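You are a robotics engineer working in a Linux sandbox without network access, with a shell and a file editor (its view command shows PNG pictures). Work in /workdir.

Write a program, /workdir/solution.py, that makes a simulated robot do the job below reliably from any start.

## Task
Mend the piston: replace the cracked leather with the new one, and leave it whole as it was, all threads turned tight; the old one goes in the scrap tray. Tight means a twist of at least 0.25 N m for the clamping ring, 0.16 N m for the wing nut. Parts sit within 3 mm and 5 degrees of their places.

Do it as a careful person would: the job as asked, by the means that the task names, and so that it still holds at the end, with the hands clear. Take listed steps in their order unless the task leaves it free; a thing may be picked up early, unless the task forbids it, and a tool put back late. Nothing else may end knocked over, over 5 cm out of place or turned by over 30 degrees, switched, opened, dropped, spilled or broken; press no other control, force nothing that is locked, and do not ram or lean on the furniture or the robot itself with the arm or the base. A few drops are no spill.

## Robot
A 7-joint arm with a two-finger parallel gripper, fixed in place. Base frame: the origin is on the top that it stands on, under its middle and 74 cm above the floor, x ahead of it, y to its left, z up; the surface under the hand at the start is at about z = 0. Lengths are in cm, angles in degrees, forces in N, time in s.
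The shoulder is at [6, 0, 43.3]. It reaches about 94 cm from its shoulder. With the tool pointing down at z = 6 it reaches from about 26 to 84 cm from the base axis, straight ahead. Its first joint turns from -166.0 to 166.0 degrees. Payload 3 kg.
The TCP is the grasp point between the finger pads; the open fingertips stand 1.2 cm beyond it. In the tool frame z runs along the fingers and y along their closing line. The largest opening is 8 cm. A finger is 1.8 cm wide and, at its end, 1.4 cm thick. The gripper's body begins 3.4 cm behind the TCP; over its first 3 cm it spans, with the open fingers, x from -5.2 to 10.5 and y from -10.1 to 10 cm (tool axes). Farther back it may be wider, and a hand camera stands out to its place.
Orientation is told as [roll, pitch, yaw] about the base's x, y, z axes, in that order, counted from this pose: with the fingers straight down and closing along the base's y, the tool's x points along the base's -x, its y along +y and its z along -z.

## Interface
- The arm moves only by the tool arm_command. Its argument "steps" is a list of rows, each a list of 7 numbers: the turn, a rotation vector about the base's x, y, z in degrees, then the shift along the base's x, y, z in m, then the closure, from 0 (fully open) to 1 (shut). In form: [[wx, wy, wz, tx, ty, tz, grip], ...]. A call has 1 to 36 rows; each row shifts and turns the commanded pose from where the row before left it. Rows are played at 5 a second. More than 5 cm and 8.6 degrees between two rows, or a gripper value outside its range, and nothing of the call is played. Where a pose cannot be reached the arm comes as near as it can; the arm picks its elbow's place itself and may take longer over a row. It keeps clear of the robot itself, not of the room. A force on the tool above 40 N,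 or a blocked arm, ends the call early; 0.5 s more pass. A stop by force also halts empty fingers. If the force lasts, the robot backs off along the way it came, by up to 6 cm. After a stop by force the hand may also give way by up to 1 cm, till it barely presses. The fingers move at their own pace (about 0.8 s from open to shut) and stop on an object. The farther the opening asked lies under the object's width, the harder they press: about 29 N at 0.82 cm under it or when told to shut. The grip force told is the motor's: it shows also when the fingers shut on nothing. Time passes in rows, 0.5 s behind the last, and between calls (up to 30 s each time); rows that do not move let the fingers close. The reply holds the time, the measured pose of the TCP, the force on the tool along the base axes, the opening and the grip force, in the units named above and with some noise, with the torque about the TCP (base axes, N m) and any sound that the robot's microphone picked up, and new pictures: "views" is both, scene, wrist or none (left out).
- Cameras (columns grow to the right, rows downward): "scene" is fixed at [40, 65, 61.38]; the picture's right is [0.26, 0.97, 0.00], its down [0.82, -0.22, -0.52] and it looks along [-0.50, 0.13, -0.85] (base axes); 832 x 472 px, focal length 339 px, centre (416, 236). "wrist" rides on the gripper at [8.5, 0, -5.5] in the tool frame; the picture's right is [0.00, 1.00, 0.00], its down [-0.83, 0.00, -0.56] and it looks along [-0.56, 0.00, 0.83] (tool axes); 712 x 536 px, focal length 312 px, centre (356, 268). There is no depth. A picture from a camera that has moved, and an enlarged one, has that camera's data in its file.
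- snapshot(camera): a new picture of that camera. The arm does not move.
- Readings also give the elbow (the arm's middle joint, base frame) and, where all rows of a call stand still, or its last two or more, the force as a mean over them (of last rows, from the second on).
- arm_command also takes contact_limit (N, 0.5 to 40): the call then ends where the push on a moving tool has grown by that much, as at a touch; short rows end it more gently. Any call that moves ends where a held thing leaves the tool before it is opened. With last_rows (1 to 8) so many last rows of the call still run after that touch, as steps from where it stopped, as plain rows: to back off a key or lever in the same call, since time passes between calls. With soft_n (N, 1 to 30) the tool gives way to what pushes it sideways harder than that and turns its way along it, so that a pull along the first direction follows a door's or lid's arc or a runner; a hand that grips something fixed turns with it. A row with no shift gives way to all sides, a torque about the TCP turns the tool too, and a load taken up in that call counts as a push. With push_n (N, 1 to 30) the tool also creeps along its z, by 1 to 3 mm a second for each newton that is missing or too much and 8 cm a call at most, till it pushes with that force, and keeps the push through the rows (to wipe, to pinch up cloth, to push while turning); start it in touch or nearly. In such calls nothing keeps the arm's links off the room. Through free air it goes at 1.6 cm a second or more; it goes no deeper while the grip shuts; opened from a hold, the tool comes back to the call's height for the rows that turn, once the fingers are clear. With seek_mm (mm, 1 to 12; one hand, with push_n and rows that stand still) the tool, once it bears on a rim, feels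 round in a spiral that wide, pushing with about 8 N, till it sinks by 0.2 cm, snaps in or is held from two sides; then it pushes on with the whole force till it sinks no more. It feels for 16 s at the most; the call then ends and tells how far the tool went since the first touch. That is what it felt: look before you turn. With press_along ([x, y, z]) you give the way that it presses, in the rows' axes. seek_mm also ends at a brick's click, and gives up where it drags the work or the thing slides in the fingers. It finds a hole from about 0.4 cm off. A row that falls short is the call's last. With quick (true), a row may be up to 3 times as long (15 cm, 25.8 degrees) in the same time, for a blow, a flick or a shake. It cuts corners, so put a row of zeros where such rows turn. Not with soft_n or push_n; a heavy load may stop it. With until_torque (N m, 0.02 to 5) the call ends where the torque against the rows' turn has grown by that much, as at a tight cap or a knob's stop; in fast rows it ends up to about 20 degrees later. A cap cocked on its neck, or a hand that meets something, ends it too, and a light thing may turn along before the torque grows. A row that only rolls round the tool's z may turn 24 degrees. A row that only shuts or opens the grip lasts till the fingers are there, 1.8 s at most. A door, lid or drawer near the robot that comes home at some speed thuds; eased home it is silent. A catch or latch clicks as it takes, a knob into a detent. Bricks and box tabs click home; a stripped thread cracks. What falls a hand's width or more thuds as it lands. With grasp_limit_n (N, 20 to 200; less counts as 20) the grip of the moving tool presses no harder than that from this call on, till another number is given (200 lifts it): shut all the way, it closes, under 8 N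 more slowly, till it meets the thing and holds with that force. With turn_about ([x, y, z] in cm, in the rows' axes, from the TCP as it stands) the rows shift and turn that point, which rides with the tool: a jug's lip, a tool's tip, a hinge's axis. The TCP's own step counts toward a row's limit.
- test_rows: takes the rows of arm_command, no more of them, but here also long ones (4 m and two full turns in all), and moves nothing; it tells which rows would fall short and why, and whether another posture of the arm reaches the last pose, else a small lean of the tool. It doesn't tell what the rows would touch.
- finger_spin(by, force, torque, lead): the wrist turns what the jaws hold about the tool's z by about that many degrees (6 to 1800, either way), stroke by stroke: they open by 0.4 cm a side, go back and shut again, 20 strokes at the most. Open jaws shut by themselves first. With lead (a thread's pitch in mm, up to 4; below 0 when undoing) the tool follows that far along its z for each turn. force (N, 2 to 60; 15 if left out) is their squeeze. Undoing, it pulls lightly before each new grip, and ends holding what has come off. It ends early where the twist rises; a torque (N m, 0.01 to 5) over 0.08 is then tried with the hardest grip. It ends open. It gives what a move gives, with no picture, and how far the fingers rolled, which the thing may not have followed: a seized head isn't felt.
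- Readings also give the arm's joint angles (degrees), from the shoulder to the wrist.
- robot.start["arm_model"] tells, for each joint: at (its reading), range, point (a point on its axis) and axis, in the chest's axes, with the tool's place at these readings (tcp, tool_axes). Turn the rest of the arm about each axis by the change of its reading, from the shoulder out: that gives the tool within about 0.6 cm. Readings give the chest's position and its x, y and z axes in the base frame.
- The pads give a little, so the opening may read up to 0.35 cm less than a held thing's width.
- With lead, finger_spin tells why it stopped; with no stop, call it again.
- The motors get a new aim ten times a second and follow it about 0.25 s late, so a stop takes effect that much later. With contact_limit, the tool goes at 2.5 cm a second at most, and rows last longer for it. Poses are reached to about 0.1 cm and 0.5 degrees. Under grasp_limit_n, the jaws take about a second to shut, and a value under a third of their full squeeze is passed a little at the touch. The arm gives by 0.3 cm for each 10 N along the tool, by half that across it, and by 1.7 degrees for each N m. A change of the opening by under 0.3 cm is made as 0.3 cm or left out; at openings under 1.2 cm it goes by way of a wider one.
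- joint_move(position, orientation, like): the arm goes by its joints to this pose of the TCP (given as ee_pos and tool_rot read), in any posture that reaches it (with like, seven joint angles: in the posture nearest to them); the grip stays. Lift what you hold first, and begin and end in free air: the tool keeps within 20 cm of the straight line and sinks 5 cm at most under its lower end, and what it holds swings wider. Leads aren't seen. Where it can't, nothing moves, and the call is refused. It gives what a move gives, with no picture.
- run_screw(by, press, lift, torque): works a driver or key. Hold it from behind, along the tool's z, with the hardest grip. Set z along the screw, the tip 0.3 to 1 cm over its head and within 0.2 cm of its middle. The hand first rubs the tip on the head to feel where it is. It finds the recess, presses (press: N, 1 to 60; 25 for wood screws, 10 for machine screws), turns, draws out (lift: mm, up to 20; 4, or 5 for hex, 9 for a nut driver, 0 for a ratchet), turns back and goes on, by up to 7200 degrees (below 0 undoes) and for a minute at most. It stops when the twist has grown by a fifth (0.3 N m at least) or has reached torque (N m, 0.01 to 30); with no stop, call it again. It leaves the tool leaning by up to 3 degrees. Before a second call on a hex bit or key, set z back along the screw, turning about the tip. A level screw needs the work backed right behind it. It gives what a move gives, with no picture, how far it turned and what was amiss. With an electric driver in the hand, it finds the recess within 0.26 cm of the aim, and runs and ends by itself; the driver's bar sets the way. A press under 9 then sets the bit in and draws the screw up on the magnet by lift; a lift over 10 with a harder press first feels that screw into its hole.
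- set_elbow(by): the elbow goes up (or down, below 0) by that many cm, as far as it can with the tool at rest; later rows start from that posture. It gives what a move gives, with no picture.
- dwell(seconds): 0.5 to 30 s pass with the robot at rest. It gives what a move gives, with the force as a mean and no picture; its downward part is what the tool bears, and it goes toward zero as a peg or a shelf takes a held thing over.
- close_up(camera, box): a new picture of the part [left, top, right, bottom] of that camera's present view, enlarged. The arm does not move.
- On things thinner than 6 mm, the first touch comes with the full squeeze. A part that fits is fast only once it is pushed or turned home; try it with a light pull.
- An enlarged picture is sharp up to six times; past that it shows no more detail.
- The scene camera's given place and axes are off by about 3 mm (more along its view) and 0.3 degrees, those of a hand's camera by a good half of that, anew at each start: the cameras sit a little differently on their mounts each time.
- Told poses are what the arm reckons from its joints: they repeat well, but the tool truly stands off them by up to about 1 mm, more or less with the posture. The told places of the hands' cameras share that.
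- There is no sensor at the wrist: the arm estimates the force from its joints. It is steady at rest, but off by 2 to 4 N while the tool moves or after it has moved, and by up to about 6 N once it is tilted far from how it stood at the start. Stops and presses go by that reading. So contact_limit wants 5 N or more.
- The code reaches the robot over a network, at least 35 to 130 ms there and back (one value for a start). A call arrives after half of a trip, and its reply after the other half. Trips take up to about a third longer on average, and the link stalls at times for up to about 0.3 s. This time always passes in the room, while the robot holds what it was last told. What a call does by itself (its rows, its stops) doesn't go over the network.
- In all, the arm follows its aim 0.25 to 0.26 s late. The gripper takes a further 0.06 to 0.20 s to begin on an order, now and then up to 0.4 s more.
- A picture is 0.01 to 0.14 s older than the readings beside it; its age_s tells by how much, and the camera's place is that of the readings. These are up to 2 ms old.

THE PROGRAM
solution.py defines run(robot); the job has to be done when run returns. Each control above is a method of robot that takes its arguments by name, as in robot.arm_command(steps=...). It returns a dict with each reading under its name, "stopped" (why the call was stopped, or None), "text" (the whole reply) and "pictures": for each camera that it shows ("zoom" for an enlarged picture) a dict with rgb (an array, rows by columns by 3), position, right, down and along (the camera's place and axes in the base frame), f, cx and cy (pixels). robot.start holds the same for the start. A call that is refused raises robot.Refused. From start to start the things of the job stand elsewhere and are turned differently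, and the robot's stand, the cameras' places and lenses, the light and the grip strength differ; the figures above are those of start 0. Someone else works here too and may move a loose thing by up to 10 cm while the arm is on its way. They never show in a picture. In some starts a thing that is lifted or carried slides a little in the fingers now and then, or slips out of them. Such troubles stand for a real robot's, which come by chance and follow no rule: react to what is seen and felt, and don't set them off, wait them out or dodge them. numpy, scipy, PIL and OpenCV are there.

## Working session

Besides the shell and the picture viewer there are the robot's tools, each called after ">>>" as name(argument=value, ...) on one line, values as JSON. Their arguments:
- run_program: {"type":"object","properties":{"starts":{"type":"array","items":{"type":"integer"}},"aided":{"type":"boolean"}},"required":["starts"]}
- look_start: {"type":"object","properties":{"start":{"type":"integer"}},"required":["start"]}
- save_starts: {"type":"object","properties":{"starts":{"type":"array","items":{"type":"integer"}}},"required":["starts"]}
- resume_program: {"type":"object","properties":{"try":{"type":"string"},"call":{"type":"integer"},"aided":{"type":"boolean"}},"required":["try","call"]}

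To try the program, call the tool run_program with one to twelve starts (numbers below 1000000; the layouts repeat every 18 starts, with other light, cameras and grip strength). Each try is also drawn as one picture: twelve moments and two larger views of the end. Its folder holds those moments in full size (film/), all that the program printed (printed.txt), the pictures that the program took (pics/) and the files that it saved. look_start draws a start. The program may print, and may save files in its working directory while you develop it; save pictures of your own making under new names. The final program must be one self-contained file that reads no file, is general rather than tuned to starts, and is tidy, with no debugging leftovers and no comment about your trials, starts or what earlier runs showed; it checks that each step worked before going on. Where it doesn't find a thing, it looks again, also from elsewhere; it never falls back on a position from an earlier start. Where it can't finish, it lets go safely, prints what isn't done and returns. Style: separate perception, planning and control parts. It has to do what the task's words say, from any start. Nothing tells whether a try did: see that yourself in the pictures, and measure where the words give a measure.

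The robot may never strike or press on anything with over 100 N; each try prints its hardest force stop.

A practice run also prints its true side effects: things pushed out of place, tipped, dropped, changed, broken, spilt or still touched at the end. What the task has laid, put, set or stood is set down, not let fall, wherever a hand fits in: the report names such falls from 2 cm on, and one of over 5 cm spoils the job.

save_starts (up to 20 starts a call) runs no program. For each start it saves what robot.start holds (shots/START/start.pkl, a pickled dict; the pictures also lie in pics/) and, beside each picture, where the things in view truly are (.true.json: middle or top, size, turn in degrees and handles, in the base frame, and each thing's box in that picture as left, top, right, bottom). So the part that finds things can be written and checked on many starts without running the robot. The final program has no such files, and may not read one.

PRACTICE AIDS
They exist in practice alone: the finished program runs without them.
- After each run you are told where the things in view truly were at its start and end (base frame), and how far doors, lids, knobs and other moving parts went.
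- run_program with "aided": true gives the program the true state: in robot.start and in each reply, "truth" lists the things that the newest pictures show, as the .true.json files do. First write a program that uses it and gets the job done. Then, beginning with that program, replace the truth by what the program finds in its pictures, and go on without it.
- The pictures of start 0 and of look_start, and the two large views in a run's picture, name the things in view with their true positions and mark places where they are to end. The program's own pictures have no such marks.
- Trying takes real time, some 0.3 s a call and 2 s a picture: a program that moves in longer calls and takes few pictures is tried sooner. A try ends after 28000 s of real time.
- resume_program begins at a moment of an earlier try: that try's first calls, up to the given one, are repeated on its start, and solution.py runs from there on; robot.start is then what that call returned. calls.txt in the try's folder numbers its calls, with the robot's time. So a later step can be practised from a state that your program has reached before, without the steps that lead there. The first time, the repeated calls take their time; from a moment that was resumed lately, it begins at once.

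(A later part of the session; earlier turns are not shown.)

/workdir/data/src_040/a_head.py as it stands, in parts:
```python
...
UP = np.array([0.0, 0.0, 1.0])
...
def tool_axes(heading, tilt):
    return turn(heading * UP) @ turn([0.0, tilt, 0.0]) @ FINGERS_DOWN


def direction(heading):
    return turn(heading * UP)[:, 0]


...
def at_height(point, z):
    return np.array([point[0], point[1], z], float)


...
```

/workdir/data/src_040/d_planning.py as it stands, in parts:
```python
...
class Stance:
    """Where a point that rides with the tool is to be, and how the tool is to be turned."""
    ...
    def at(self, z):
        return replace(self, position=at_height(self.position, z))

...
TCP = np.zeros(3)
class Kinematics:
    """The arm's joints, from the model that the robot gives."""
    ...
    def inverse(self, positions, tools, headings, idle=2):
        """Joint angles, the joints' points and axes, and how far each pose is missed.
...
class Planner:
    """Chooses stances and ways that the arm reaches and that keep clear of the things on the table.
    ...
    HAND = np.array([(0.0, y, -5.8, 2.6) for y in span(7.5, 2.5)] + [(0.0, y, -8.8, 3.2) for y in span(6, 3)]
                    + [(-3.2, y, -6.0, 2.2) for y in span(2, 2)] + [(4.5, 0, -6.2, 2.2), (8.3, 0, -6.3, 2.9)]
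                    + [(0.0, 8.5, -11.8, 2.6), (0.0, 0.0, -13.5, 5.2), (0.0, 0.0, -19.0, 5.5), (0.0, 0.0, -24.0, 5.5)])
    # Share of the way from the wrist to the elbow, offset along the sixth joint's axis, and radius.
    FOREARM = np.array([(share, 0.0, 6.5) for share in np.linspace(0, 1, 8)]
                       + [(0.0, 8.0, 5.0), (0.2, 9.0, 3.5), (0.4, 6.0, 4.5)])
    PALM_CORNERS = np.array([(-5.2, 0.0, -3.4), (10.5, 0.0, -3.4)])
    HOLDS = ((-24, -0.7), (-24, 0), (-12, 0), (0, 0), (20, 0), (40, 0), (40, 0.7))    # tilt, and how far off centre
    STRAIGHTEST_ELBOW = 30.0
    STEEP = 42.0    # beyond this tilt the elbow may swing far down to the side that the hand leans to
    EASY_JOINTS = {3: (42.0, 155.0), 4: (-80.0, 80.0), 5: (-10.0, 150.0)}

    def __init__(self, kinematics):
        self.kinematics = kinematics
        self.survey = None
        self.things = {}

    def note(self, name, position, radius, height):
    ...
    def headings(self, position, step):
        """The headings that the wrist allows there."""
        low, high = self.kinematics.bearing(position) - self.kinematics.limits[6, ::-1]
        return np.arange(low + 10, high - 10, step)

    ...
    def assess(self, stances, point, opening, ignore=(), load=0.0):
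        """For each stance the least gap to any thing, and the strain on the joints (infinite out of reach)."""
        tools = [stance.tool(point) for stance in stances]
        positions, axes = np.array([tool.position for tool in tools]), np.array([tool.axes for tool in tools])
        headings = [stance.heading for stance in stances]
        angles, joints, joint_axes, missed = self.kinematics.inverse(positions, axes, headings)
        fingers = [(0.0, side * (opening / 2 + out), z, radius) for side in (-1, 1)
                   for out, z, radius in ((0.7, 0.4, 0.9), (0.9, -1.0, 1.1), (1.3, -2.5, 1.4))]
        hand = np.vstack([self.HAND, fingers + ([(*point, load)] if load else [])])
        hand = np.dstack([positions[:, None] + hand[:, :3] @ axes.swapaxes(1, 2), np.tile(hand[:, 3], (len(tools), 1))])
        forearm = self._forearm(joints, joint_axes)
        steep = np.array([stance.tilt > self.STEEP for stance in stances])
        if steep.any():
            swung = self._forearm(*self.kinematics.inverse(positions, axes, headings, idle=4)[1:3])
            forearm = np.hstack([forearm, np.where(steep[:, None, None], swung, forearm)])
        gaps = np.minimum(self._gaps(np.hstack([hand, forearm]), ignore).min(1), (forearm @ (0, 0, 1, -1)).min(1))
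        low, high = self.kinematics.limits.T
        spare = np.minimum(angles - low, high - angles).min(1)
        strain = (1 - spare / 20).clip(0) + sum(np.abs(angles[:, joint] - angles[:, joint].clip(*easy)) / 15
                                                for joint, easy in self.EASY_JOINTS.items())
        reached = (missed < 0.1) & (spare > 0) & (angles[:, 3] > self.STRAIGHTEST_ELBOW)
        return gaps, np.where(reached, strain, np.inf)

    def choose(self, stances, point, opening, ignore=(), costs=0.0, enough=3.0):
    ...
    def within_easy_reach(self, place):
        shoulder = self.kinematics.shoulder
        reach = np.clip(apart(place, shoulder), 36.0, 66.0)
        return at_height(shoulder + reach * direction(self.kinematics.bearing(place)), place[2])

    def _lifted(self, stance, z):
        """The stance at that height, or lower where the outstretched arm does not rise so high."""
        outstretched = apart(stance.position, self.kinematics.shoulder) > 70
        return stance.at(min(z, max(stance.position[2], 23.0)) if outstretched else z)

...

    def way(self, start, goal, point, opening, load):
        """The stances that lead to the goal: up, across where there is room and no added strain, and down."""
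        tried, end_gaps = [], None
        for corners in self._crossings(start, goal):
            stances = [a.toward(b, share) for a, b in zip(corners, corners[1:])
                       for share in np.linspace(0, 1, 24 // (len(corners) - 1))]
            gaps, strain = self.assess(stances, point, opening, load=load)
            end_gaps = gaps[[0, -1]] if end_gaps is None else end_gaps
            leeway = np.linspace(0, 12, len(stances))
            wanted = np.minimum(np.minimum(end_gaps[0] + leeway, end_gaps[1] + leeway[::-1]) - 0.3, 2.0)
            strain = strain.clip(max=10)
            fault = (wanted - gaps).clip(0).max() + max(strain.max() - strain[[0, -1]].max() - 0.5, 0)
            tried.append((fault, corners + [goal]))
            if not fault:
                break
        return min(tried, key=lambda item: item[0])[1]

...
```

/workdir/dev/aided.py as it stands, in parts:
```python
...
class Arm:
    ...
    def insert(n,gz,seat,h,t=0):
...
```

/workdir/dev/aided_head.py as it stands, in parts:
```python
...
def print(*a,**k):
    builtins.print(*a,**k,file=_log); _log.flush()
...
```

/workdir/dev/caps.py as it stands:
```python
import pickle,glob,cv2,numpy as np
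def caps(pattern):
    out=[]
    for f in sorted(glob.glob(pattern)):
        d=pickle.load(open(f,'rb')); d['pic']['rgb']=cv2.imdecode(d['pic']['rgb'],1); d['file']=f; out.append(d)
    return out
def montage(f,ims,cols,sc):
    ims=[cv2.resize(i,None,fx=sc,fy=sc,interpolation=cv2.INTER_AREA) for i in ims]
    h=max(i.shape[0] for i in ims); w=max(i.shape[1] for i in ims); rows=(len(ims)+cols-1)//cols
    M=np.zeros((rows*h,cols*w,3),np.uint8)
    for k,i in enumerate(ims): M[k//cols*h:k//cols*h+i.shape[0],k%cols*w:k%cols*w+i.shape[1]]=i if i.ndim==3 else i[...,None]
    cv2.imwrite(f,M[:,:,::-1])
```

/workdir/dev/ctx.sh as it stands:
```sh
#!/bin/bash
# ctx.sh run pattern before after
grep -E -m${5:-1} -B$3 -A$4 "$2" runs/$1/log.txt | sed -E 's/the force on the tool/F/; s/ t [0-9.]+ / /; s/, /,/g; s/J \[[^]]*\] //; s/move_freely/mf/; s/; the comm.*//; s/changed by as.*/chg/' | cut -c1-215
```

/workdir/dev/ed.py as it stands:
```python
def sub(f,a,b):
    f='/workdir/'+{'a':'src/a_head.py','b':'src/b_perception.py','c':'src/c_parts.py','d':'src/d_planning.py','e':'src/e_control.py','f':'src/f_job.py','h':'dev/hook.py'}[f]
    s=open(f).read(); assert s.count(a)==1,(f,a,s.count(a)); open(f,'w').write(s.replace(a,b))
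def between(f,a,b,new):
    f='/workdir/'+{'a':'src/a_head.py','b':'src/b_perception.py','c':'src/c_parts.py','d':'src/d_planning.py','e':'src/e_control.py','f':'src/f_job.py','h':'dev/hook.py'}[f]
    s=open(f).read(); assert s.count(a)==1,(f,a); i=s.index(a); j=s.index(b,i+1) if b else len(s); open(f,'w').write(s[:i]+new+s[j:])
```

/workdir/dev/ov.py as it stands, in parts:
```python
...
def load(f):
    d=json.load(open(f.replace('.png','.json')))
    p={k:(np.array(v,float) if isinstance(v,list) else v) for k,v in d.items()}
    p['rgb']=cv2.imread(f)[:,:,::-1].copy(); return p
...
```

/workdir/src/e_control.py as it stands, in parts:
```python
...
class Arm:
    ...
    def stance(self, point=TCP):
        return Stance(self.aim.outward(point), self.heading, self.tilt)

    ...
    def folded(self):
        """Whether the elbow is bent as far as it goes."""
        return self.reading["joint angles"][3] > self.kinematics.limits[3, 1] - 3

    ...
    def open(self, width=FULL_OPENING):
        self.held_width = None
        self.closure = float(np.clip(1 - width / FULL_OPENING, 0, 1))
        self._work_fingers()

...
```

```bash
cd /workdir && cat dev/lib.py | head -40; cat > dev/ik85.py <<'EOF'
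import sys,re; sys.path.insert(0,'/workdir/dev')
from lib import *
start=pickle.load(open('shots/9/start.pkl','rb')); K=Kinematics(start); P=Planner(K)
print(K.limits.tolist())
for r in (36,48,60):
  p=K.shoulder+r*direction(6); p[2]=5.2
  hs=P.headings(p,15)
  st=[Stance(p,h,85) for h in hs]
  g,s=P.assess(st,TCP,6)
  a=K.inverse(np.array([x.position for x in st]),np.array([tool_axes(h,85) for h in hs]),hs)[0]
  print('r',r)
  for h,gg,ss,aa in zip(hs,g,s,a): print(round(h-6),round(gg,1),round(ss,1),aa.round().astype(int).tolist())
EOF
python3 dev/ik85.py
```

```text
import sys,glob; sys.path.insert(0,'/workdir/dev')
from caps import *
for _f in sorted(glob.glob('/workdir/src/[a-z]_*.py')): exec(compile(open(_f).read(),_f,'exec'))
np.set_printoptions(precision=3,suppress=True,linewidth=200)
def mk(d,mount=np.zeros(6),wood=None):
    r=d['reading']; tool=Pose(np.array(r['ee_pos'],float),Rotation.from_euler('xyz',r['tool_rot'],degrees=True).as_matrix()@FINGERS_DOWN)
    p=Picture(d['pic'],tool,r['gripper_width'],mount,wood); p.rgb=d['pic']['rgb']; return p
def draw(p,shape,pose,im=None):
    im=p.rgb.copy() if im is None else im
    pts,n=outline(p,shape,pose); px=p.project(pose.outward(pts)); sh=p.shows(px)
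    for (u,v),s in zip(px,sh): cv2.circle(im,(int(round(u*8)),int(round(v*8))),12,(0,255,0) if s else (255,0,255),-1,cv2.LINE_AA,3)
    return im
import pickle
PARTS={p.name:p for p in (NUT,WEIGHT,RUBBER,RING,OLD_LEATHER,NEW_LEATHER)}
def hk(f):
    d=pickle.load(open(f,'rb')); d['pic']['rgb']=cv2.imdecode(d['pic']['rgb'],1)
    p=Picture(d['pic'],Pose(*d['tool']),d['opening'],d['mount'],d['wood']); p.rgb=d['pic']['rgb']; d['p']=p; d['f']=f
    d['pose']=Pose(*d['found'][:2]); d['q']=d['found'][2]
    d['shape']=PARTS[d['name']].shape if d['name'] in PARTS else STACK
    return d
def sheet(ims,out,cols=3,w=520):
    ims=[cv2.resize(i,(w,int(w*536/712)),interpolation=cv2.INTER_AREA) for i in ims]
    while len(ims)%cols: ims.append(np.zeros_like(ims[0]))
    cv2.imwrite(out,np.vstack([np.hstack(ims[i:i+cols]) for i in range(0,len(ims),cols)])[:,:,::-1])
def lab(im,t):
    cv2.putText(im,t,(6,24),cv2.FONT_HERSHEY_SIMPLEX,0.75,(255,255,0),2); return im
[[-164.0, 164.0], [-99.0, 99.0], [-164.0, 164.0], [6.0, 174.0], [-164.0, 164.0], [-33.0, 179.0], [-209.0, 119.0]]
r 36
-109 6.9 0.0 [-26, 55, 0, 130, 77, 84, -5]
-94 6.9 0.0 [-24, 56, 0, 123, 64, 85, 1]
-79 7.0 0.0 [-21, 58, 0, 115, 52, 89, 5]
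-64 7.3 0.0 [-17, 61, 0, 108, 41, 94, 8]
-49 7.8 0.0 [-12, 63, 0, 101, 31, 99, 8]
-34 8.4 0.0 [-7, 66, 0, 94, 22, 104, 7]
-19 8.9 0.0 [-1, 67, 0, 90, 12, 108, 5]
-4 9.3 0.0 [4, 68, 0, 87, 3, 109, 1]
11 9.2 0.0 [10, 68, 0, 88, -7, 109, -3]
26 7.3 0.0 [16, 67, 0, 91, -16, 106, -6]
41 5.5 0.0 [22, 64, 0, 97, -26, 102, -8]
56 4.2 0.0 [26, 62, 0, 104, -36, 97, -8]
71 3.4 0.0 [31, 59, 0, 111, -46, 91, -7]
86 2.9 0.0 [34, 57, 0, 119, -57, 87, -3]
101 2.9 0.0 [37, 56, 0, 126, -70, 84, 2]
116 3.3 0.2 [39, 55, 0, 133, -84, 84, 7]
131 4.2 1.2 [40, 55, 0, 139, -98, 87, 14]
146 5.7 2.2 [39, 56, 0, 145, -114, 93, 19]
161 7.8 3.5 [33, 58, 0, 150, -132, 104, 20]
176 -8.2 inf [9, 92, 0, 125, 8, -122, -175]
191 -8.0 inf [-2, 92, 0, 125, -22, -120, -193]
r 48
-109 6.0 0.3 [-18, 59, 0, 114, 84, 86, 7]
-94 5.9 0.0 [-18, 62, 0, 105, 70, 90, 13]
-79 6.1 0.0 [-16, 66, 0, 94, 57, 96, 17]
-64 6.4 0.0 [-13, 71, 0, 82, 46, 104, 19]
-49 7.1 0.0 [-10, 77, 0, 68, 36, 114, 20]
-34 7.9 0.3 [-6, 85, 0, 52, 27, 124, 18]
-19 8.8 inf [-1, 98, 0, 26, 18, 139, 15]
-4 9.9 inf [4, 94, 0, 32, 4, 138, 3]
11 9.4 inf [10, 97, 0, 28, -10, 139, -8]
26 6.2 0.6 [16, 90, 0, 41, -22, 131, -16]
41 4.1 0.1 [20, 81, 0, 60, -31, 119, -19]
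56 2.6 0.0 [24, 74, 0, 75, -41, 109, -20]
71 1.7 0.0 [27, 69, 0, 88, -51, 100, -18]
86 1.3 0.0 [29, 64, 0, 99, -63, 93, -15]
101 1.2 0.0 [30, 60, 0, 109, -76, 88, -10]
116 1.5 0.7 [30, 57, 0, 118, -91, 85, -5]
131 2.4 1.9 [29, 56, 0, 126, -108, 85, 1]
146 4.0 3.1 [26, 55, 0, 132, -126, 89, 6]
161 6.6 4.6 [20, 54, 0, 138, -147, 95, 7]
176 -8.3 inf [8, 86, 0, 114, 7, -105, -178]
191 -8.2 inf [-1, 86, 0, 113, -18, -104, -186]
r 60
-109 5.2 0.5 [-13, 67, 0, 93, 88, 85, 21]
-94 5.2 0.0 [-14, 73, 0, 79, 74, 93, 27]
-79 5.3 0.1 [-13, 82, 0, 60, 63, 104, 33]
-64 6.2 inf [-12, 98, 0, 29, 56, 119, 42]
-49 8.5 inf [-10, 103, 0, 17, 48, 128, 40]
-34 11.2 inf [-5, 92, 0, 32, 33, 129, 27]
-19 13.9 inf [-1, 91, 0, 31, 19, 133, 16]
-4 15.4 inf [5, 90, 0, 31, 4, 134, 3]
11 14.5 inf [10, 91, 0, 31, -11, 134, -9]
26 10.1 inf [15, 91, 0, 32, -26, 131, -21]
41 6.0 inf [19, 92, 0, 33, -39, 126, -31]
56 2.9 inf [23, 101, 0, 22, -52, 124, -41]
71 0.5 0.6 [25, 90, 0, 44, -58, 112, -38]
86 0.0 0.0 [26, 77, 0, 70, -67, 98, -30]
101 -0.1 0.0 [26, 70, 0, 86, -80, 89, -24]
116 0.2 1.0 [25, 65, 0, 98, -95, 83, -18]
131 1.0 2.2 [23, 61, 0, 107, -113, 80, -11]
146 2.6 3.4 [20, 58, 0, 114, -132, 80, -5]
161 5.5 5.2 [15, 57, 0, 119, -152, 82, -2]
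176 -8.3 inf [8, 87, 0, 96, 6, -87, -180]
191 5.9 inf [1, 57, 0, 121, 164, 83, -359]
```

```bash
cd /workdir && python3 - <<'EOF'
import sys
sys.path.insert(0,'/workdir/dev')
from ed import *
sub('d','''    STRAIGHTEST_ELBOW = 30.0
''','''    STRAIGHTEST_ELBOW, TIGHTEST_ELBOW = 30.0, 168.0
    TURNED_WRIST = 110.0
''')
sub('d','''        reached = (missed < 0.1) & (spare > 0) & (angles[:, 3] > self.STRAIGHTEST_ELBOW)
        return gaps, np.where(reached, strain, np.inf)
''','''        reached = (missed < 0.1) & (spare > 0) & (angles[:, 3] > self.STRAIGHTEST_ELBOW)
        return gaps, np.where(reached & (np.abs(angles[:, 4]) < self.TURNED_WRIST), strain, np.inf)
''')
between('d','    def _lifted(self, stance, z):','    def way(self','''    def _ceiling(self, stance, point):
        """How high the hand can rise straight from a stance before the elbow is too straight or too folded."""
        tool, rises = stance.tool(point), np.arange(0.0, 40.0, 2.0)
        angles, _, _, missed = self.kinematics.inverse(tool.position + np.outer(rises, UP),
                                                       np.tile(tool.axes, (len(rises), 1, 1)),
                                                       np.full(len(rises), stance.heading))
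        stuck = (missed > 0.1) | (angles[:, 3] < self.STRAIGHTEST_ELBOW) | (angles[:, 3] > self.TIGHTEST_ELBOW)
        return stance.position[2] + rises[max(stuck.argmax() - 1, 0)] if stuck.any() else math.inf

    def _crossings(self, start, goal, point):
        """Ways across, the lowest first: straight, or with the hand upright while it turns."""
        lowest = max(start.position[2], goal.position[2])
        ceilings = [(end, self._ceiling(end, point)) for end in (start, goal)]
        for z in [lowest] + [z for z in (7.0, 11.0, 15.0, 18.0, 22.0, 27.0, 33.0) if z > lowest + 1]:
            ends = [end.at(min(z, ceiling)) for end, ceiling in ceilings]
            upright = [Stance(self.within_easy_reach(at_height(end.position, z)), end.heading, 0.0) for end in ends]
            yield ends
            yield [ends[0], *upright, ends[1]]

''')
sub('d','self._crossings(start, goal):','self._crossings(start, goal, point):')
sub('d','''max(strain.max() - strain[[0, -1]].max() - 0.5, 0)''','''max(strain.max() - min(strain[[0, -1]].max(), 4) - 0.5, 0)''')
EOF
sed -n '/def _ceiling/,/def parking_places/p' src/d_planning.py
cat > dev/ceil.py <<'EOF'
import sys,re,time; sys.path.insert(0,'/workdir/dev')
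from lib import *
start=pickle.load(open('shots/9/start.pkl','rb')); K=Kinematics(start); P=Planner(K)
for tilt in (0,20,40,85,-24):
  print('tilt',tilt)
  for r in (24,28,32,36,40,48,60,68,74,78):
    p=K.shoulder+r*direction(20); p[2]=5.2
    t0=time.time()
    print('  r',r,[round(min(P._ceiling(Stance(p,20+h,tilt),TCP),99)) for h in (-100,-60,0,60,100,140,180)],round(time.time()-t0,2))
EOF
python3 dev/ceil.py
```

```text
    def _ceiling(self, stance, point):
        """How high the hand can rise straight from a stance before the elbow is too straight or too folded."""
        tool, rises = stance.tool(point), np.arange(0.0, 40.0, 2.0)
        angles, _, _, missed = self.kinematics.inverse(tool.position + np.outer(rises, UP),
                                                       np.tile(tool.axes, (len(rises), 1, 1)),
                                                       np.full(len(rises), stance.heading))
        stuck = (missed > 0.1) | (angles[:, 3] < self.STRAIGHTEST_ELBOW) | (angles[:, 3] > self.TIGHTEST_ELBOW)
        return stance.position[2] + rises[max(stuck.argmax() - 1, 0)] if stuck.any() else math.inf

    def _crossings(self, start, goal, point):
        """Ways across, the lowest first: straight, or with the hand upright while it turns."""
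        lowest = max(start.position[2], goal.position[2])
        ceilings = [(end, self._ceiling(end, point)) for end in (start, goal)]
        for z in [lowest] + [z for z in (7.0, 11.0, 15.0, 18.0, 22.0, 27.0, 33.0) if z > lowest + 1]:
            ends = [end.at(min(z, ceiling)) for end, ceiling in ceilings]
            upright = [Stance(self.within_easy_reach(at_height(end.position, z)), end.heading, 0.0) for end in ends]
            yield ends
            yield [ends[0], *upright, ends[1]]

    def way(self, start, goal, point, opening, load):
        """The stances that lead to the goal: up, across where there is room and no added strain, and down."""
        tried, end_gaps = [], None
        for corners in self._crossings(start, goal, point):
            stances = [a.toward(b, share) for a, b in zip(corners, corners[1:])
                       for share in np.linspace(0, 1, 24 // (len(corners) - 1))]
            gaps, strain = self.assess(stances, point, opening, load=load)
            end_gaps = gaps[[0, -1]] if end_gaps is None else end_gaps
            leeway = np.linspace(0, 12, len(stances))
            wanted = np.minimum(np.minimum(end_gaps[0] + leeway, end_gaps[1] + leeway[::-1]) - 0.3, 2.0)
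            strain = strain.clip(max=10)
            fault = (wanted - gaps).clip(0).max() + max(strain.max() - min(strain[[0, -1]].max(), 4) - 0.5, 0)
            tried.append((fault, corners + [goal]))
            if not fault:
                break
        return min(tried, key=lambda item: item[0])[1]

    def parking_places(self, piston):
tilt 0
  r 24 [5, 5, 5, 5, 5, 5, 5] 0.07
  r 28 [5, 5, 5, 5, 5, 5, 5] 0.07
  r 32 [13, 13, 13, 13, 13, 13, 13] 0.07
  r 36 [99, 99, 99, 99, 99, 99, 99] 0.07
  r 40 [99, 99, 99, 99, 99, 99, 99] 0.07
  r 48 [99, 99, 99, 99, 99, 99, 99] 0.07
  r 60 [99, 99, 99, 99, 99, 99, 99] 0.07
  r 68 [99, 99, 99, 99, 99, 99, 99] 0.07
  r 74 [99, 99, 99, 99, 99, 99, 99] 0.07
  r 78 [41, 41, 41, 41, 41, 41, 41] 0.07
tilt 20
  r 24 [11, 11, 11, 11, 11, 13, 5] 0.07
  r 28 [15, 17, 99, 17, 15, 17, 5] 0.07
  r 32 [21, 99, 99, 99, 21, 19, 7] 0.07
  r 36 [99, 99, 99, 99, 99, 25, 13] 0.07
  r 40 [99, 99, 99, 99, 99, 99, 25] 0.07
  r 48 [99, 99, 99, 99, 99, 99, 99] 0.07
  r 60 [99, 99, 99, 99, 99, 99, 99] 0.07
  r 68 [99, 99, 99, 99, 99, 99, 99] 0.07
  r 74 [99, 41, 5, 41, 99, 99, 99] 0.07
  r 78 [99, 5, 5, 5, 99, 99, 99] 0.07
tilt 40
  r 24 [13, 99, 99, 99, 13, 7, 7] 0.07
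  r 28 [17, 99, 99, 99, 17, 11, 9] 0.07
  r 32 [99, 99, 99, 99, 99, 19, 11] 0.07
  r 36 [99, 99, 99, 99, 99, 27, 13] 0.07
  r 40 [99, 99, 99, 99, 99, 99, 17] 0.07
  r 48 [99, 99, 99, 99, 99, 99, 99] 0.07
  r 60 [99, 99, 99, 99, 99, 99, 99] 0.07
  r 68 [99, 99, 5, 99, 99, 99, 99] 0.07
  r 74 [99, 5, 5, 5, 99, 99, 99] 0.07
  r 78 [99, 5, 5, 5, 99, 99, 99] 0.07
tilt 85
  r 24 [99, 99, 99, 99, 99, 15, 25] 0.07
  r 28 [99, 99, 99, 99, 99, 17, 25] 0.07
  r 32 [99, 99, 99, 99, 99, 21, 27] 0.07
  r 36 [99, 99, 99, 99, 99, 25, 29] 0.07
  r 40 [99, 99, 99, 99, 99, 33, 33] 0.07
  r 48 [99, 99, 5, 99, 99, 99, 99] 0.07
  r 60 [99, 5, 5, 5, 99, 99, 99] 0.08
  r 68 [99, 5, 5, 5, 99, 99, 99] 0.07
  r 74 [5, 5, 5, 5, 5, 99, 99] 0.07
  r 78 [5, 5, 5, 5, 5, 99, 5] 0.08
tilt -24
  r 24 [11, 11, 5, 11, 11, 13, 15] 0.07
  r 28 [17, 15, 5, 15, 17, 99, 99] 0.07
  r 32 [99, 19, 7, 19, 99, 99, 99] 0.08
  r 36 [99, 99, 11, 99, 99, 99, 99] 0.07
  r 40 [99, 99, 19, 99, 99, 99, 99] 0.07
  r 48 [99, 99, 99, 99, 99, 99, 99] 0.07
  r 60 [99, 99, 99, 99, 99, 99, 99] 0.07
  r 68 [99, 99, 99, 99, 99, 99, 41] 0.07
  r 74 [99, 99, 99, 99, 99, 5, 5] 0.07
  r 78 [5, 99, 99, 99, 5, 5, 5] 0.07
```

```bash
cd /workdir && python3 - <<'EOF'
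import glob,re,math
for f in sorted(glob.glob('runs/03[3-9]*/log.txt')):
    L=open(f).readlines(); n=0
    for i,l in enumerate(L):
        if '!!SHORT' in l and 'travel' in l and n<2:
            n+=1
            for x in L[i-1:i+1]: print(f.split('/')[1],re.sub(r' t \S+| F \[.*?\] Mz \S+','',x).replace(', ',',')[:130].rstrip())
EOF
```

```text
038_start67 458 move_freely<travel<view [56.93,0.64,38.02] [-0.1,19.9,0.5] w 8.0 J [-44,12,47,113,-8,79,6]
038_start67 460 move_freely<travel<look_closely [81.15,23.89,37.94] [-0.1,0.8,78.5] w 8.0 J [6,65,42,29,-38,92,-53]  !!SHORT
038_start67 480 move_freely<travel<view [56.94,0.59,38.03] [-0.1,19.9,0.6] w 8.0 J [-112,-25,105,112,21,82,-17]
038_start67 482 move_freely<travel<look_closely [81.2,23.94,37.99] [-0.1,0.7,78.5] w 8.0 J [-152,-66,143,27,33,92,-67]  !!SHORT
```

```bash
cd /workdir && python3 - <<'EOF'
import sys
sys.path.insert(0,'/workdir/dev')
from ed import *
sub('d','''    STRAIGHTEST_ELBOW, TIGHTEST_ELBOW = 30.0, 168.0
    TURNED_WRIST = 110.0
''','''    STRAIGHTEST_ELBOW = 30.0
    FREE_ELBOW = (38.0, 168.0)
    TURNED_WRIST = 110.0
''')
sub('d','''        stuck = (missed > 0.1) | (angles[:, 3] < self.STRAIGHTEST_ELBOW) | (angles[:, 3] > self.TIGHTEST_ELBOW)
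''','''        stuck = (missed > 0.1) | (angles[:, 3] != angles[:, 3].clip(*self.FREE_ELBOW))
''')
EOF
python3 dev/ceil.py | sed -n '1,11p'; cat src/[a-z]_*.py dev/hook.py dev/stress3.py > solution.py && python3 -c "import solution"
```

```text
tilt 0
  r 24 [5, 5, 5, 5, 5, 5, 5] 0.08
  r 28 [5, 5, 5, 5, 5, 5, 5] 0.08
  r 32 [13, 13, 13, 13, 13, 13, 13] 0.07
  r 36 [99, 99, 99, 99, 99, 99, 99] 0.07
  r 40 [99, 99, 99, 99, 99, 99, 99] 0.07
  r 48 [99, 99, 99, 99, 99, 99, 99] 0.07
  r 60 [99, 99, 99, 99, 99, 99, 99] 0.07
  r 68 [99, 99, 99, 99, 99, 99, 99] 0.08
  r 74 [99, 99, 99, 99, 99, 99, 99] 0.08
  r 78 [39, 39, 39, 39, 39, 39, 39] 0.08
```

>>> run_program(starts=[81,85,86,87,88,89,90,91], aided=true)

```text
start 81: the program ran to its end; ended at 1468 s after 782 calls; force stops 0; side effects: none; picture: runs/042_start81/film.png
truly, at the start (base frame, cm): new leather middle [44.7, 41.0, 0.9], turned -83.0 degrees; valve rubber middle [37.0, 23.0, 9.4], turned 0.0 degrees; valve weight middle [37.0, 23.0, 10.4], turned 0.0 degrees; clamping ring middle [37.0, 23.0, 7.8], turned 0.0 degrees; wing nut middle [37.0, 23.0, 13.0], turned 0.0 degrees; cracked leather middle [37.0, 23.0, 6.9], turned 0.0 degrees; pist scrap top [53.7, 22.0, 0.4], turned -156.0 degrees; scrap tray middle [53.7, 22.0, 1.3], turned -156.0 degrees
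truly, at the end (base frame, cm): new leather middle [37.0, 23.0, 6.9], turned -76.0 degrees; valve rubber middle [37.0, 23.0, 9.4], turned 0.0 degrees; valve weight middle [37.0, 23.0, 10.4], turned -75.0 degrees; clamping ring middle [37.0, 23.0, 7.8], turned -179.0 degrees; wing nut middle [37.0, 23.0, 13.0], turned 180.0 degrees; cracked leather middle [53.6, 21.9, 1.3], turned -41.0 degrees; pist scrap top [53.7, 22.0, 0.4], turned -156.0 degrees; scrap tray middle [53.7, 22.0, 1.3], turned -156.0 degrees; parts rest middle [10.0, 20.0, 1.1], turned 0.0 degrees; leaflet middle [4.0, 42.0, 13.3], turned 10.0 degrees
setback 90 the part slipped from the fingers
drop valve weight [-1.1, -10.6, 0.8] t 0 call 165
setback 165 let go
setback 208 the part slipped from the fingers
drop cracked leather [17.6, -2.0, 1.3] t 0 call 358
setback 358 let go
setback 464 the part slipped from the fingers
drop wing nut [-9.1, -9.9, 1.2] t 0 call 648
setback 648 let go
The piston has its new leather, and the cracked one is in the scrap tray.

start 85: the program ran to its end; ended at 1351 s after 735 calls; force stops 0; side effects: none; picture: runs/042_start85/film.png
truly, at the start (base frame, cm): new leather middle [63.1, 26.7, 0.9], turned -83.0 degrees; valve rubber middle [47.0, 18.0, 9.4], turned 0.0 degrees; valve weight middle [47.0, 18.0, 10.4], turned 0.0 degrees; clamping ring middle [47.0, 18.0, 7.8], turned 0.0 degrees; wing nut middle [47.0, 18.0, 13.0], turned 0.0 degrees; cracked leather middle [47.0, 18.0, 6.9], turned 0.0 degrees; pist scrap top [82.2, 26.1, 0.4], turned -34.0 degrees; leaflet middle [20.2, 38.4, 13.3], turned 12.0 degrees; parts rest middle [20.0, 15.0, 1.1], turned 0.0 degrees
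truly, at the end (base frame, cm): new leather middle [47.0, 18.0, 6.9], turned -75.0 degrees; valve rubber middle [46.9, 18.0, 9.4], turned 15.0 degrees; valve weight middle [47.0, 18.0, 10.4], turned -6.0 degrees; clamping ring middle [47.0, 18.0, 7.8], turned -80.0 degrees; wing nut middle [47.0, 18.0, 13.0], turned 180.0 degrees; cracked leather middle [82.3, 25.9, 1.3], turned -174.0 degrees; pist scrap top [82.3, 26.1, 0.4], turned -34.0 degrees; leaflet middle [20.2, 38.4, 13.3], turned 12.0 degrees; parts rest middle [20.0, 15.0, 1.1], turned 0.0 degrees
drop valve weight [0.8, -7.5, 0.8] t 0 call 122
setback 122 let go
drop clamping ring [-2.9, -14.3, 1.4] t 180 call 293
setback 293 let go
drop wing nut [-0.4, -22.0, 1.0] t 90 call 584
setback 584 let go
The piston has its new leather, and the cracked one is in the scrap tray.

start 86: the program ran to its end; ended at 1392 s after 759 calls; force stops 0; side effects: none; picture: runs/042_start86/film.png
truly, at the start (base frame, cm): new leather middle [75.6, 7.3, 0.9], turned -167.0 degrees; valve rubber middle [57.0, 13.0, 9.4], turned 0.0 degrees; valve weight middle [57.0, 13.0, 10.4], turned 0.0 degrees; clamping ring middle [57.0, 13.0, 7.8], turned 0.0 degrees; wing nut middle [57.0, 13.0, 13.0], turned 0.0 degrees; cracked leather middle [57.0, 13.0, 6.9], turned 0.0 degrees; pist scrap top [89.7, 11.8, 0.4], turned -176.0 degrees
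truly, at the end (base frame, cm): new leather middle [57.0, 13.0, 6.9], turned 170.0 degrees; valve rubber middle [57.0, 13.0, 9.4], turned 0.0 degrees; valve weight middle [56.9, 13.0, 10.4], turned 115.0 degrees; clamping ring middle [57.0, 13.0, 7.8], turned 70.0 degrees; wing nut middle [57.0, 13.0, 13.0], turned 0.0 degrees; cracked leather middle [87.4, 11.8, 1.3], turned 173.0 degrees; pist scrap top [89.7, 11.8, 0.4], turned -176.0 degrees; parts rest middle [30.0, 10.0, 1.1], turned 0.0 degrees; leaflet middle [35.1, 41.5, 13.3], turned 1.0 degrees; scrap tray middle [89.7, 11.8, 1.3], turned -176.0 degrees
drop valve weight [-2.4, -6.9, 0.8] t 0 call 120
setback 120 let go
drop new leather [19.5, -2.2, 0.9] t 0 call 332
setback 332 let go
setback 409 something held the hand back as it rose
setback 410 something held the hand back as it rose
drop wing nut [1.2, -16.4, 1.2] t 180 call 606
setback 606 let go
The piston has its new leather, and the cracked one is in the scrap tray.

start 87: the program ran to its end; ended at 1262 s after 700 calls; force stops 0; side effects: none; picture: runs/042_start87/film.png
truly, at the start (base frame, cm): new leather middle [75.0, 23.6, 0.9], turned 84.0 degrees; valve rubber middle [57.0, 28.0, 9.4], turned 0.0 degrees; valve weight middle [57.0, 28.0, 10.4], turned 0.0 degrees; clamping ring middle [57.0, 28.0, 7.8], turned 0.0 degrees; wing nut middle [57.0, 28.0, 13.0], turned 0.0 degrees; cracked leather middle [57.0, 28.0, 6.9], turned 0.0 degrees; pist scrap top [89.7, 16.9, 0.4], turned -5.0 degrees; leaflet middle [39.3, 52.5, 13.3], turned 16.0 degrees; parts rest middle [30.0, 25.0, 1.1], turned 0.0 degrees
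truly, at the end (base frame, cm): new leather middle [57.1, 28.0, 6.9], turned 171.0 degrees; valve rubber middle [57.0, 28.0, 9.4], turned 1.0 degrees; valve weight middle [57.0, 28.0, 10.4], turned 0.0 degrees; clamping ring middle [57.0, 28.0, 7.8], turned -108.0 degrees; wing nut middle [57.0, 28.0, 13.0], turned 176.0 degrees; cracked leather middle [87.4, 17.2, 1.3], turned -171.0 degrees; pist scrap top [89.7, 17.0, 0.4], turned -5.0 degrees; leaflet middle [39.3, 52.5, 13.3], turned 16.0 degrees; parts rest middle [30.0, 25.0, 1.1], turned 0.0 degrees
drop clamping ring [-8.5, -9.3, 1.3] t 0 call 238
setback 238 let go
drop new leather [12.0, -2.9, 0.8] t 0 call 310
setback 310 let go
drop wing nut [-16.8, -9.1, 1.0] t 90 call 520
setback 520 let go
The piston has its new leather, and the cracked one is in the scrap tray.

start 88: the program ran to its end; ended at 1556 s after 816 calls; force stops 0; side effects: none; picture: runs/042_start88/film.png
truly, at the start (base frame, cm): new leather middle [74.4, 14.8, 0.9], turned -42.0 degrees; valve rubber middle [52.0, 18.0, 9.4], turned 0.0 degrees; valve weight middle [52.0, 18.0, 10.4], turned 0.0 degrees; clamping ring middle [52.0, 18.0, 7.8], turned 0.0 degrees; wing nut middle [52.0, 18.0, 13.0], turned 0.0 degrees; cracked leather middle [52.0, 18.0, 6.9], turned 0.0 degrees; pist scrap top [88.2, 8.0, 0.4], turned 21.0 degrees; leaflet middle [30.5, 45.9, 13.3], turned -11.0 degrees; parts rest middle [25.0, 15.0, 1.1], turned 0.0 degrees
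truly, at the end (base frame, cm): new leather middle [52.0, 18.0, 6.9], turned 30.0 degrees; valve rubber middle [52.0, 18.0, 9.4], turned -37.0 degrees; valve weight middle [52.0, 18.1, 10.4], turned 0.0 degrees; clamping ring middle [52.0, 18.0, 7.8], turned 104.0 degrees; wing nut middle [52.0, 18.0, 13.0], turned 180.0 degrees; cracked leather middle [87.0, 7.7, 1.3], turned 162.0 degrees; pist scrap top [88.3, 8.0, 0.4], turned 21.0 degrees; parts rest middle [25.0, 15.0, 1.1], turned 0.0 degrees; leaflet middle [30.5, 45.9, 13.3], turned -11.0 degrees
drop wing nut [5.2, -20.4, 1.0] t 90 call 103
setback 103 let go
drop valve rubber [2.1, -14.8, 0.3] t 0 call 195
setback 195 let go
drop clamping ring [17.1, 5.6, 1.4] t 180 call 322
setback 322 let go
setback 353 the hand met something on its way to the clamping ring
setback 435 the fingers did not get hold of the clamping ring
The piston has its new leather, and the cracked one is in the scrap tray.

start 89: the program ran to its end; ended at 1342 s after 741 calls; force stops 0; side effects: none; picture: runs/042_start89/film.png
truly, at the start (base frame, cm): new leather middle [55.4, 14.0, 0.9], turned 34.0 degrees; valve rubber middle [47.0, 18.0, 9.4], turned 0.0 degrees; valve weight middle [47.0, 18.0, 10.4], turned 0.0 degrees; clamping ring middle [47.0, 18.0, 7.8], turned 0.0 degrees; wing nut middle [47.0, 18.0, 13.0], turned 0.0 degrees; cracked leather middle [47.0, 18.0, 6.9], turned 0.0 degrees; pist scrap top [69.4, 25.5, 0.4], turned 17.0 degrees
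truly, at the end (base frame, cm): new leather middle [47.1, 18.0, 6.9], turned 13.0 degrees; valve rubber middle [47.0, 17.9, 9.4], turned 0.0 degrees; valve weight middle [47.1, 18.0, 10.4], turned 0.0 degrees; clamping ring middle [47.0, 18.0, 7.8], turned 83.0 degrees; wing nut middle [47.0, 18.0, 13.0], turned 1.0 degrees; cracked leather middle [69.4, 25.7, 1.3], turned 11.0 degrees; pist scrap top [69.5, 25.6, 0.4], turned 17.0 degrees; scrap tray middle [69.5, 25.6, 1.3], turned 17.0 degrees; parts rest middle [19.7, 15.1, 1.1], turned 0.0 degrees; leaflet middle [20.7, 42.9, 13.3], turned 20.0 degrees
drop cracked leather [12.0, 1.4, 0.9] t 0 call 259
setback 259 let go
drop new leather [13.1, -16.6, 1.2] t 173 call 332
setback 332 let go
drop wing nut [-3.8, -10.0, 1.2] t 180 call 579
setback 579 let go
The piston has its new leather, and the cracked one is in the scrap tray.

start 90: the program ran to its end; ended at 1313 s after 736 calls; force stops 1, the hardest at 40 N; side effects: none; picture: runs/042_start90/film.png
truly, at the start (base frame, cm): new leather middle [28.3, 59.8, 0.9], turned -61.0 degrees; valve rubber middle [20.5, 46.0, 9.4], turned 45.0 degrees; valve weight middle [20.5, 46.0, 10.4], turned 45.0 degrees; clamping ring middle [20.5, 46.0, 7.8], turned 45.0 degrees; wing nut middle [20.5, 46.0, 13.0], turned 45.0 degrees; cracked leather middle [20.5, 46.0, 6.9], turned 45.0 degrees; pist scrap top [41.9, 75.2, 0.4], turned 83.0 degrees; leaflet middle [-11.2, 55.1, 13.3], turned 36.0 degrees; parts rest middle [3.5, 24.7, 1.1], turned 45.0 degrees
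truly, at the end (base frame, cm): new leather middle [20.5, 46.0, 6.9], turned -41.0 degrees; valve rubber middle [20.5, 46.0, 9.4], turned 60.0 degrees; valve weight middle [20.5, 46.0, 10.4], turned -63.0 degrees; clamping ring middle [20.5, 46.0, 7.8], turned -174.0 degrees; wing nut middle [20.5, 46.0, 13.0], turned -135.0 degrees; cracked leather middle [42.2, 74.0, 1.3], turned -143.0 degrees; pist scrap top [42.0, 75.3, 0.4], turned 84.0 degrees; leaflet middle [-11.2, 55.1, 13.3], turned 36.0 degrees; parts rest middle [3.5, 24.7, 1.1], turned 45.0 degrees
drop wing nut [0.3, -9.3, 1.2] t 180 call 103
setback 103 let go
setback 144 the arm was held up: stopped in row 4: the force on the tool passed its limit at 40 N (the readings are from after the stop); the commanded pose is now the measured one
drop clamping ring [4.5, -3.1, 2.0] t 17 call 376
setback 376 let go
drop valve weight [8.2, -1.6, 0.8] t 0 call 586
setback 586 let go
The piston has its new leather, and the cracked one is in the scrap tray.

start 91: the program ran to its end; ended at 1296 s after 711 calls; force stops 0; side effects: none; picture: runs/042_start91/film.png
truly, at the start (base frame, cm): new leather middle [70.6, 5.1, 0.9], turned -84.0 degrees; valve rubber middle [57.0, 13.0, 9.4], turned 0.0 degrees; valve weight middle [57.0, 13.0, 10.4], turned 0.0 degrees; clamping ring middle [57.0, 13.0, 7.8], turned 0.0 degrees; wing nut middle [57.0, 13.0, 13.0], turned 0.0 degrees; cracked leather middle [57.0, 13.0, 6.9], turned 0.0 degrees; pist scrap top [82.3, 13.6, 0.4], turned 104.0 degrees; parts rest middle [30.0, 10.0, 1.1], turned 0.0 degrees
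truly, at the end (base frame, cm): new leather middle [57.1, 13.0, 6.9], turned 32.0 degrees; valve rubber middle [57.0, 13.0, 9.4], turned -1.0 degrees; valve weight middle [57.0, 12.9, 10.4], turned -1.0 degrees; clamping ring middle [57.0, 13.0, 7.8], turned -178.0 degrees; wing nut middle [57.0, 13.0, 13.0], turned -1.0 degrees; cracked leather middle [82.2, 13.4, 1.3], turned -178.0 degrees; pist scrap top [82.3, 13.6, 0.4], turned 104.0 degrees; scrap tray middle [82.3, 13.6, 1.3], turned 104.0 degrees; parts rest middle [30.0, 10.0, 1.1], turned 0.0 degrees
drop wing nut [-9.0, -15.2, 1.0] t 90 call 103
setback 103 let go
drop clamping ring [-3.5, -21.6, 1.4] t 0 call 297
setback 297 let go
drop cracked leather [9.1, 4.1, 0.9] t 180 call 345
setback 345 let go
The piston has its new leather, and the cracked one is in the scrap tray.
```

```bash
cd /workdir; grep -E -m1 -B16 -A14 "SETBACK the arm was held" runs/042_start90/log.txt | sed -E 's/ t [0-9.]+ / /; s/, /,/g; s/move_freely/mf/; s/ Mz [-0-9.]+ / /' | cut -c1-200; echo; dev/ctx.sh 042_start86 "held the hand back" 7 12
```

```text
130 mf<travel<_travel [23.95,35.31,38.07] [-0.2,0.4,158.2] F [1.7,-1.3,0.8] w 7.97 J [-75,30,139,150,-24,56,-77]   
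131 mf<travel<_travel [20.53,45.99,37.98] [-0.2,20.1,72.3] F [0.3,-1.2,1.6] w 7.97 J [-65,-5,137,119,3,77,-2]   
132 mf<travel<_travel [20.54,45.98,37.98] [-0.2,20.1,72.4] F [0.3,-1.1,1.5] w 7.97 J [-65,-5,137,119,3,77,-2]   
  ELBOW rot: [0.1,20.0,72.5] | contact_force: [1.6,-0.2,2.5] | moment: [0.08,0.12,-0.25] | gripper_width: 7.97 | grasp_force: 0.0 | joint angles: [59.0,3.8,13.6,119.0,-0.7,77.3,0.5] | elbow: [9.5,9.7,
133 unwind<ease_elbow<recover [20.59,46.02,38.05] [0.1,20.0,72.5] F [1.6,-0.2,2.5] w 7.97 J [59,4,14,119,-1,77,0]   
134 open<grip_as_it_lies<set_right [20.61,46.01,38.05] [0.1,20.0,72.5] F [1.6,-0.2,2.5] w 3.53 J [59,4,14,119,-1,77,0]   
135 mf<travel<_travel [20.96,36.57,37.98] [0.0,0.1,54.7] F [1.4,-1.3,1.7] w 3.53 J [56,-23,12,150,6,53,8]   
136 mf<travel<_travel [20.98,36.56,6.08] [-0.1,0.2,54.7] F [1.0,-0.3,4.8] w 3.53 J [65,33,-1,149,-19,-2,28]   
137 lower<reach_down<grip_as_it_lies [21.0,36.54,2.57] [-0.1,0.1,54.7] F [1.8,-0.3,2.9] w 3.53 J [67,40,-3,146,-18,-6,28]   
138 lower<reach_down<grip_as_it_lies [21.0,36.57,2.17] [-0.1,0.1,54.7] F [2.6,-0.8,3.2] w 3.53 J [67,41,-3,145,-18,-6,28]   
139 grip<close_on<grip_as_it_lies [21.0,36.58,2.18] [-0.1,0.1,54.8] F [2.3,-0.7,3.6] w 1.97 J [67,41,-3,145,-18,-6,28] held [-0.02,0.01,0.98] z1.2 y55.0 t180  
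140 rise<set_right<recover [20.98,36.54,6.12] [-0.1,0.1,54.7] F [1.3,-2.4,0.0] w 1.97 J [65,33,-1,149,-18,-2,28] held [0.02,-0.04,1.02] z5.1 y55.0 t180  
141 mf<travel<_travel [20.98,36.51,14.94] [-0.1,-0.1,54.8] F [1.2,-0.9,0.5] w 1.97 J [55,14,10,155,-14,11,23] held [-0.0,-0.02,0.94] z14.0 y55.0 t180  
142 mf<travel<_travel [32.55,33.99,15.01] [0.2,-0.1,167.7] F [1.3,1.0,0.0] w 1.97 J [16,21,29,147,-34,18,-91] held [-0.05,-0.0,1.01] z14.0 y168.0 t180  
143 mf<travel<_travel [32.51,34.03,15.03] [0.8,85.2,168.9] F [-1.3,1.7,-0.5] w 1.97 J [72,39,7,136,-91,90,-6] held [-0.05,0.04,0.93] z14.9 y174.0 t95  
144 mf<travel<_travel [32.63,33.95,12.85] [-0.7,84.9,167.3] F [0.2,1.5,1.7] w 1.97 J [72,42,7,134,-91,90,-4] held [-0.07,-0.03,0.89] z12.7 y172.0 t95  in row 4: the force on the tool passed its limit 
  !!SETBACK the arm was held up: stopped in row 4: the force on the tool passed its limit at 40 N (the readings are from after the stop); the commanded pose is now the measured one [33.5,33.8,12.7] ya
145 lower<put_down_here<free_hand [32.61,33.94,12.84] [0.4,84.8,168.4] F [-2.8,0.3,0.1] w 1.97 J [72,42,7,134,-91,89,-4] held [-0.06,0.05,0.93] z12.7 y173.0 t95  in row 1: the force on the tool change
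146 lower<put_down_here<free_hand [32.67,33.93,12.8] [0.7,85.0,168.7] F [0.2,0.8,0.9] w 1.97 J [72,43,7,134,-91,90,-4] held [-0.02,0.03,0.96] z12.7 y174.0 t95  in row 3: the force on the tool changed 
  !!MOVED wing nut [33.6 33.7 12.7] -> [29.4 34.4  1.2] tilt 0
147 open<release<put_down_here [32.66,33.93,12.86] [0.8,84.9,168.8] F [-0.4,0.6,-0.9] w 3.17 J [72,42,7,134,-91,89,-4]    heard: thud
148 rise<rise_clear<put_down_here [32.59,33.9,17.08] [0.8,84.9,168.7] F [-1.6,1.4,1.2] w 3.17 J [71,35,8,138,-90,89,-7]   
STEP take_off wing nut
149 mf<travel<_travel [32.58,33.93,17.59] [0.9,84.9,168.9] F [-1.7,2.0,0.9] w 3.17 J [71,34,8,139,-90,89,-8]   
150 mf<travel<_travel [32.6,33.96,17.63] [0.1,0.1,167.9] F [1.5,-1.1,2.2] w 3.17 J [22,14,26,149,-20,19,-102]   
151 mf<travel<_travel [20.57,45.95,17.53] [-0.1,0.3,48.3] F [1.2,-1.0,2.0] w 3.17 J [65,18,7,140,-6,22,28]   
152 mf<travel<_travel [20.56,45.96,17.58] [0.0,-0.2,48.8] F [2.2,-1.4,2.3] w 3.17 J [65,18,7,140,-6,22,28]   
  SEE locate_on_rod wing nut q 0.48 at [20.6,45.96,11.51] yaw 103 lean 0.0 err [-8.8,11.56,11.51] true tilt 0 yaw -10.0 pic 153 0.1s
154 mf<travel<_travel [20.56,45.95,17.56] [-0.1,0.2,148.6] F [-0.2,-1.4,3.3] w 3.17 J [43,20,26,140,-23,24,-60]   
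155 mf<travel<_travel [20.66,45.98,17.58] [0.2,-0.2,148.5] F [0.1,-1.6,2.7] w 3.17 J [43,20,26,140,-22,24,-61]   
  SEE locate_on_rod wing nut q 0.46 at [20.6,45.96,11.5] yaw 151 lean 0.0 err [-8.8,11.56,11.5] true tilt 0 yaw -10.0 pic 156 0.1s

403 lower<slide_on<fit [56.97,13.0,9.52] [0.2,40.0,36.0] F [-0.5,-1.2,-2.3] Mz 0.14 w 4.77 held [-0.61,-0.02,0.69] z8.6 y81.0 t0  in row 4: F chg
404 lower<slide_on<fit [56.97,13.0,9.52] [0.2,40.0,36.0] F [-0.6,-1.3,-2.1] Mz 0.13 w 4.77 held [-0.61,-0.02,0.69] z8.6 y81.0 t0  in row 4: F chg
405 feel_for_hole<slide_on<fit [56.97,13.0,9.52] [0.1,40.0,35.9] F [-0.1,-0.7,-2.9] Mz 0.13 w 4.77 held [-0.61,-0.02,0.69] z8.6 y81.0 t0  in row 3: it sank and bears again,or is held from two sides; 
406 lower<slide_on<fit [56.97,13.0,9.52] [0.1,40.0,35.9] F [-0.4,-1.3,-2.2] Mz 0.12 w 4.77 held [-0.61,-0.02,0.69] z8.6 y81.0 t0  in row 4: F chg
407 lower<slide_on<fit [56.97,13.0,9.52] [0.1,40.0,35.9] F [-0.5,-1.3,-2.2] Mz 0.13 w 4.77 held [-0.61,-0.02,0.69] z8.6 y81.0 t0  in row 4: F chg
408 feel_for_hole<slide_on<fit [56.97,13.0,9.52] [0.1,40.1,35.5] F [-0.5,-0.6,-1.3] Mz 0.2 w 4.77 held [-0.61,-0.02,0.69] z8.6 y80.0 t0  in row 3: it sank and bears again,or is held from two sides; 
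409 rise<rise_clear<slide_on [56.96,12.99,9.51] [0.1,40.3,35.5] F [-1.6,-1.9,2.0] Mz 0.16 w 4.77 held [-0.62,-0.02,0.67] z8.6 y80.0 t0  in row 3: F chg
  !!SETBACK something held the hand back as it rose [57.0,13.0,8.6] yaw 80.0 tilt 0
410 rise<rise_clear<free_hand [56.98,13.05,9.6] [0.1,40.1,35.5] F [0.9,-2.6,-0.8] Mz -0.1 w 4.77 held [-0.57,-0.05,0.7] z8.7 y80.0 t1  in row 3: F chg
  !!SETBACK something held the hand back as it rose [57.0,13.0,8.7] yaw 80.0 tilt 1
411 rise<rise_clear<free_hand [56.98,13.09,16.37] [0.2,40.2,35.5] F [-0.4,-2.1,-3.6] Mz -0.13 w 4.77 held [-0.53,-0.09,0.69] z15.5 y80.0 t2  
412 mf<travel<_travel [57.03,13.03,20.17] [0.2,40.2,35.5] F [-0.8,-3.0,-2.9] Mz -0.25 w 4.77 held [-0.53,-0.01,0.69] z19.3 y80.0 t2  
  !!MOVED clamping ring [57.  13.  19.3] -> [ 57.  -14.   19.3] tilt 2
413 mf<travel<_travel [57.04,-13.98,20.24] [0.0,40.2,-34.0] F [0.7,0.8,0.8] Mz 0.19 w 4.77 held [-0.59,-0.04,0.73] z19.3 y11.0 t2  
414 mf<travel<_travel [57.06,-13.98,6.32] [0.1,39.9,-34.5] F [0.7,0.0,0.6] Mz -0.07 w 4.77 held [-0.56,-0.05,0.73] z5.4 y10.0 t1  
  SEE locate_held clamping ring q 0.86 at [57.01,-13.84,4.01] yaw -34 lean 0.7 err [0.02,0.15,0.01] true tilt 1 yaw 10.0 pic 415 0.2s
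416 lower<park<free_hand [57.01,-13.92,2.85] [0.0,40.0,-34.4] F [-0.2,2.0,0.5] Mz 0.35 w 4.77 held [-0.6,0.01,0.74] z1.9 y10.0 t1  
417 lower<park<free_hand [56.97,-13.94,2.39] [0.0,39.9,-34.4] F [-0.2,2.0,0.4] Mz 0.26 w 4.77 held [-0.62,-0.03,0.65] z1.5 y10.0 t1  in row 10: F chg
418 open<release<park [56.98,-13.94,2.4] [0.0,39.9,-34.4] F [-0.4,2.9,2.4] Mz 0.26 w 5.98   
419 rise<park<free_hand [57.0,-13.97,6.34] [0.0,39.9,-34.5] F [-0.3,0.6,3.2] Mz 0.03 w 5.98   
```

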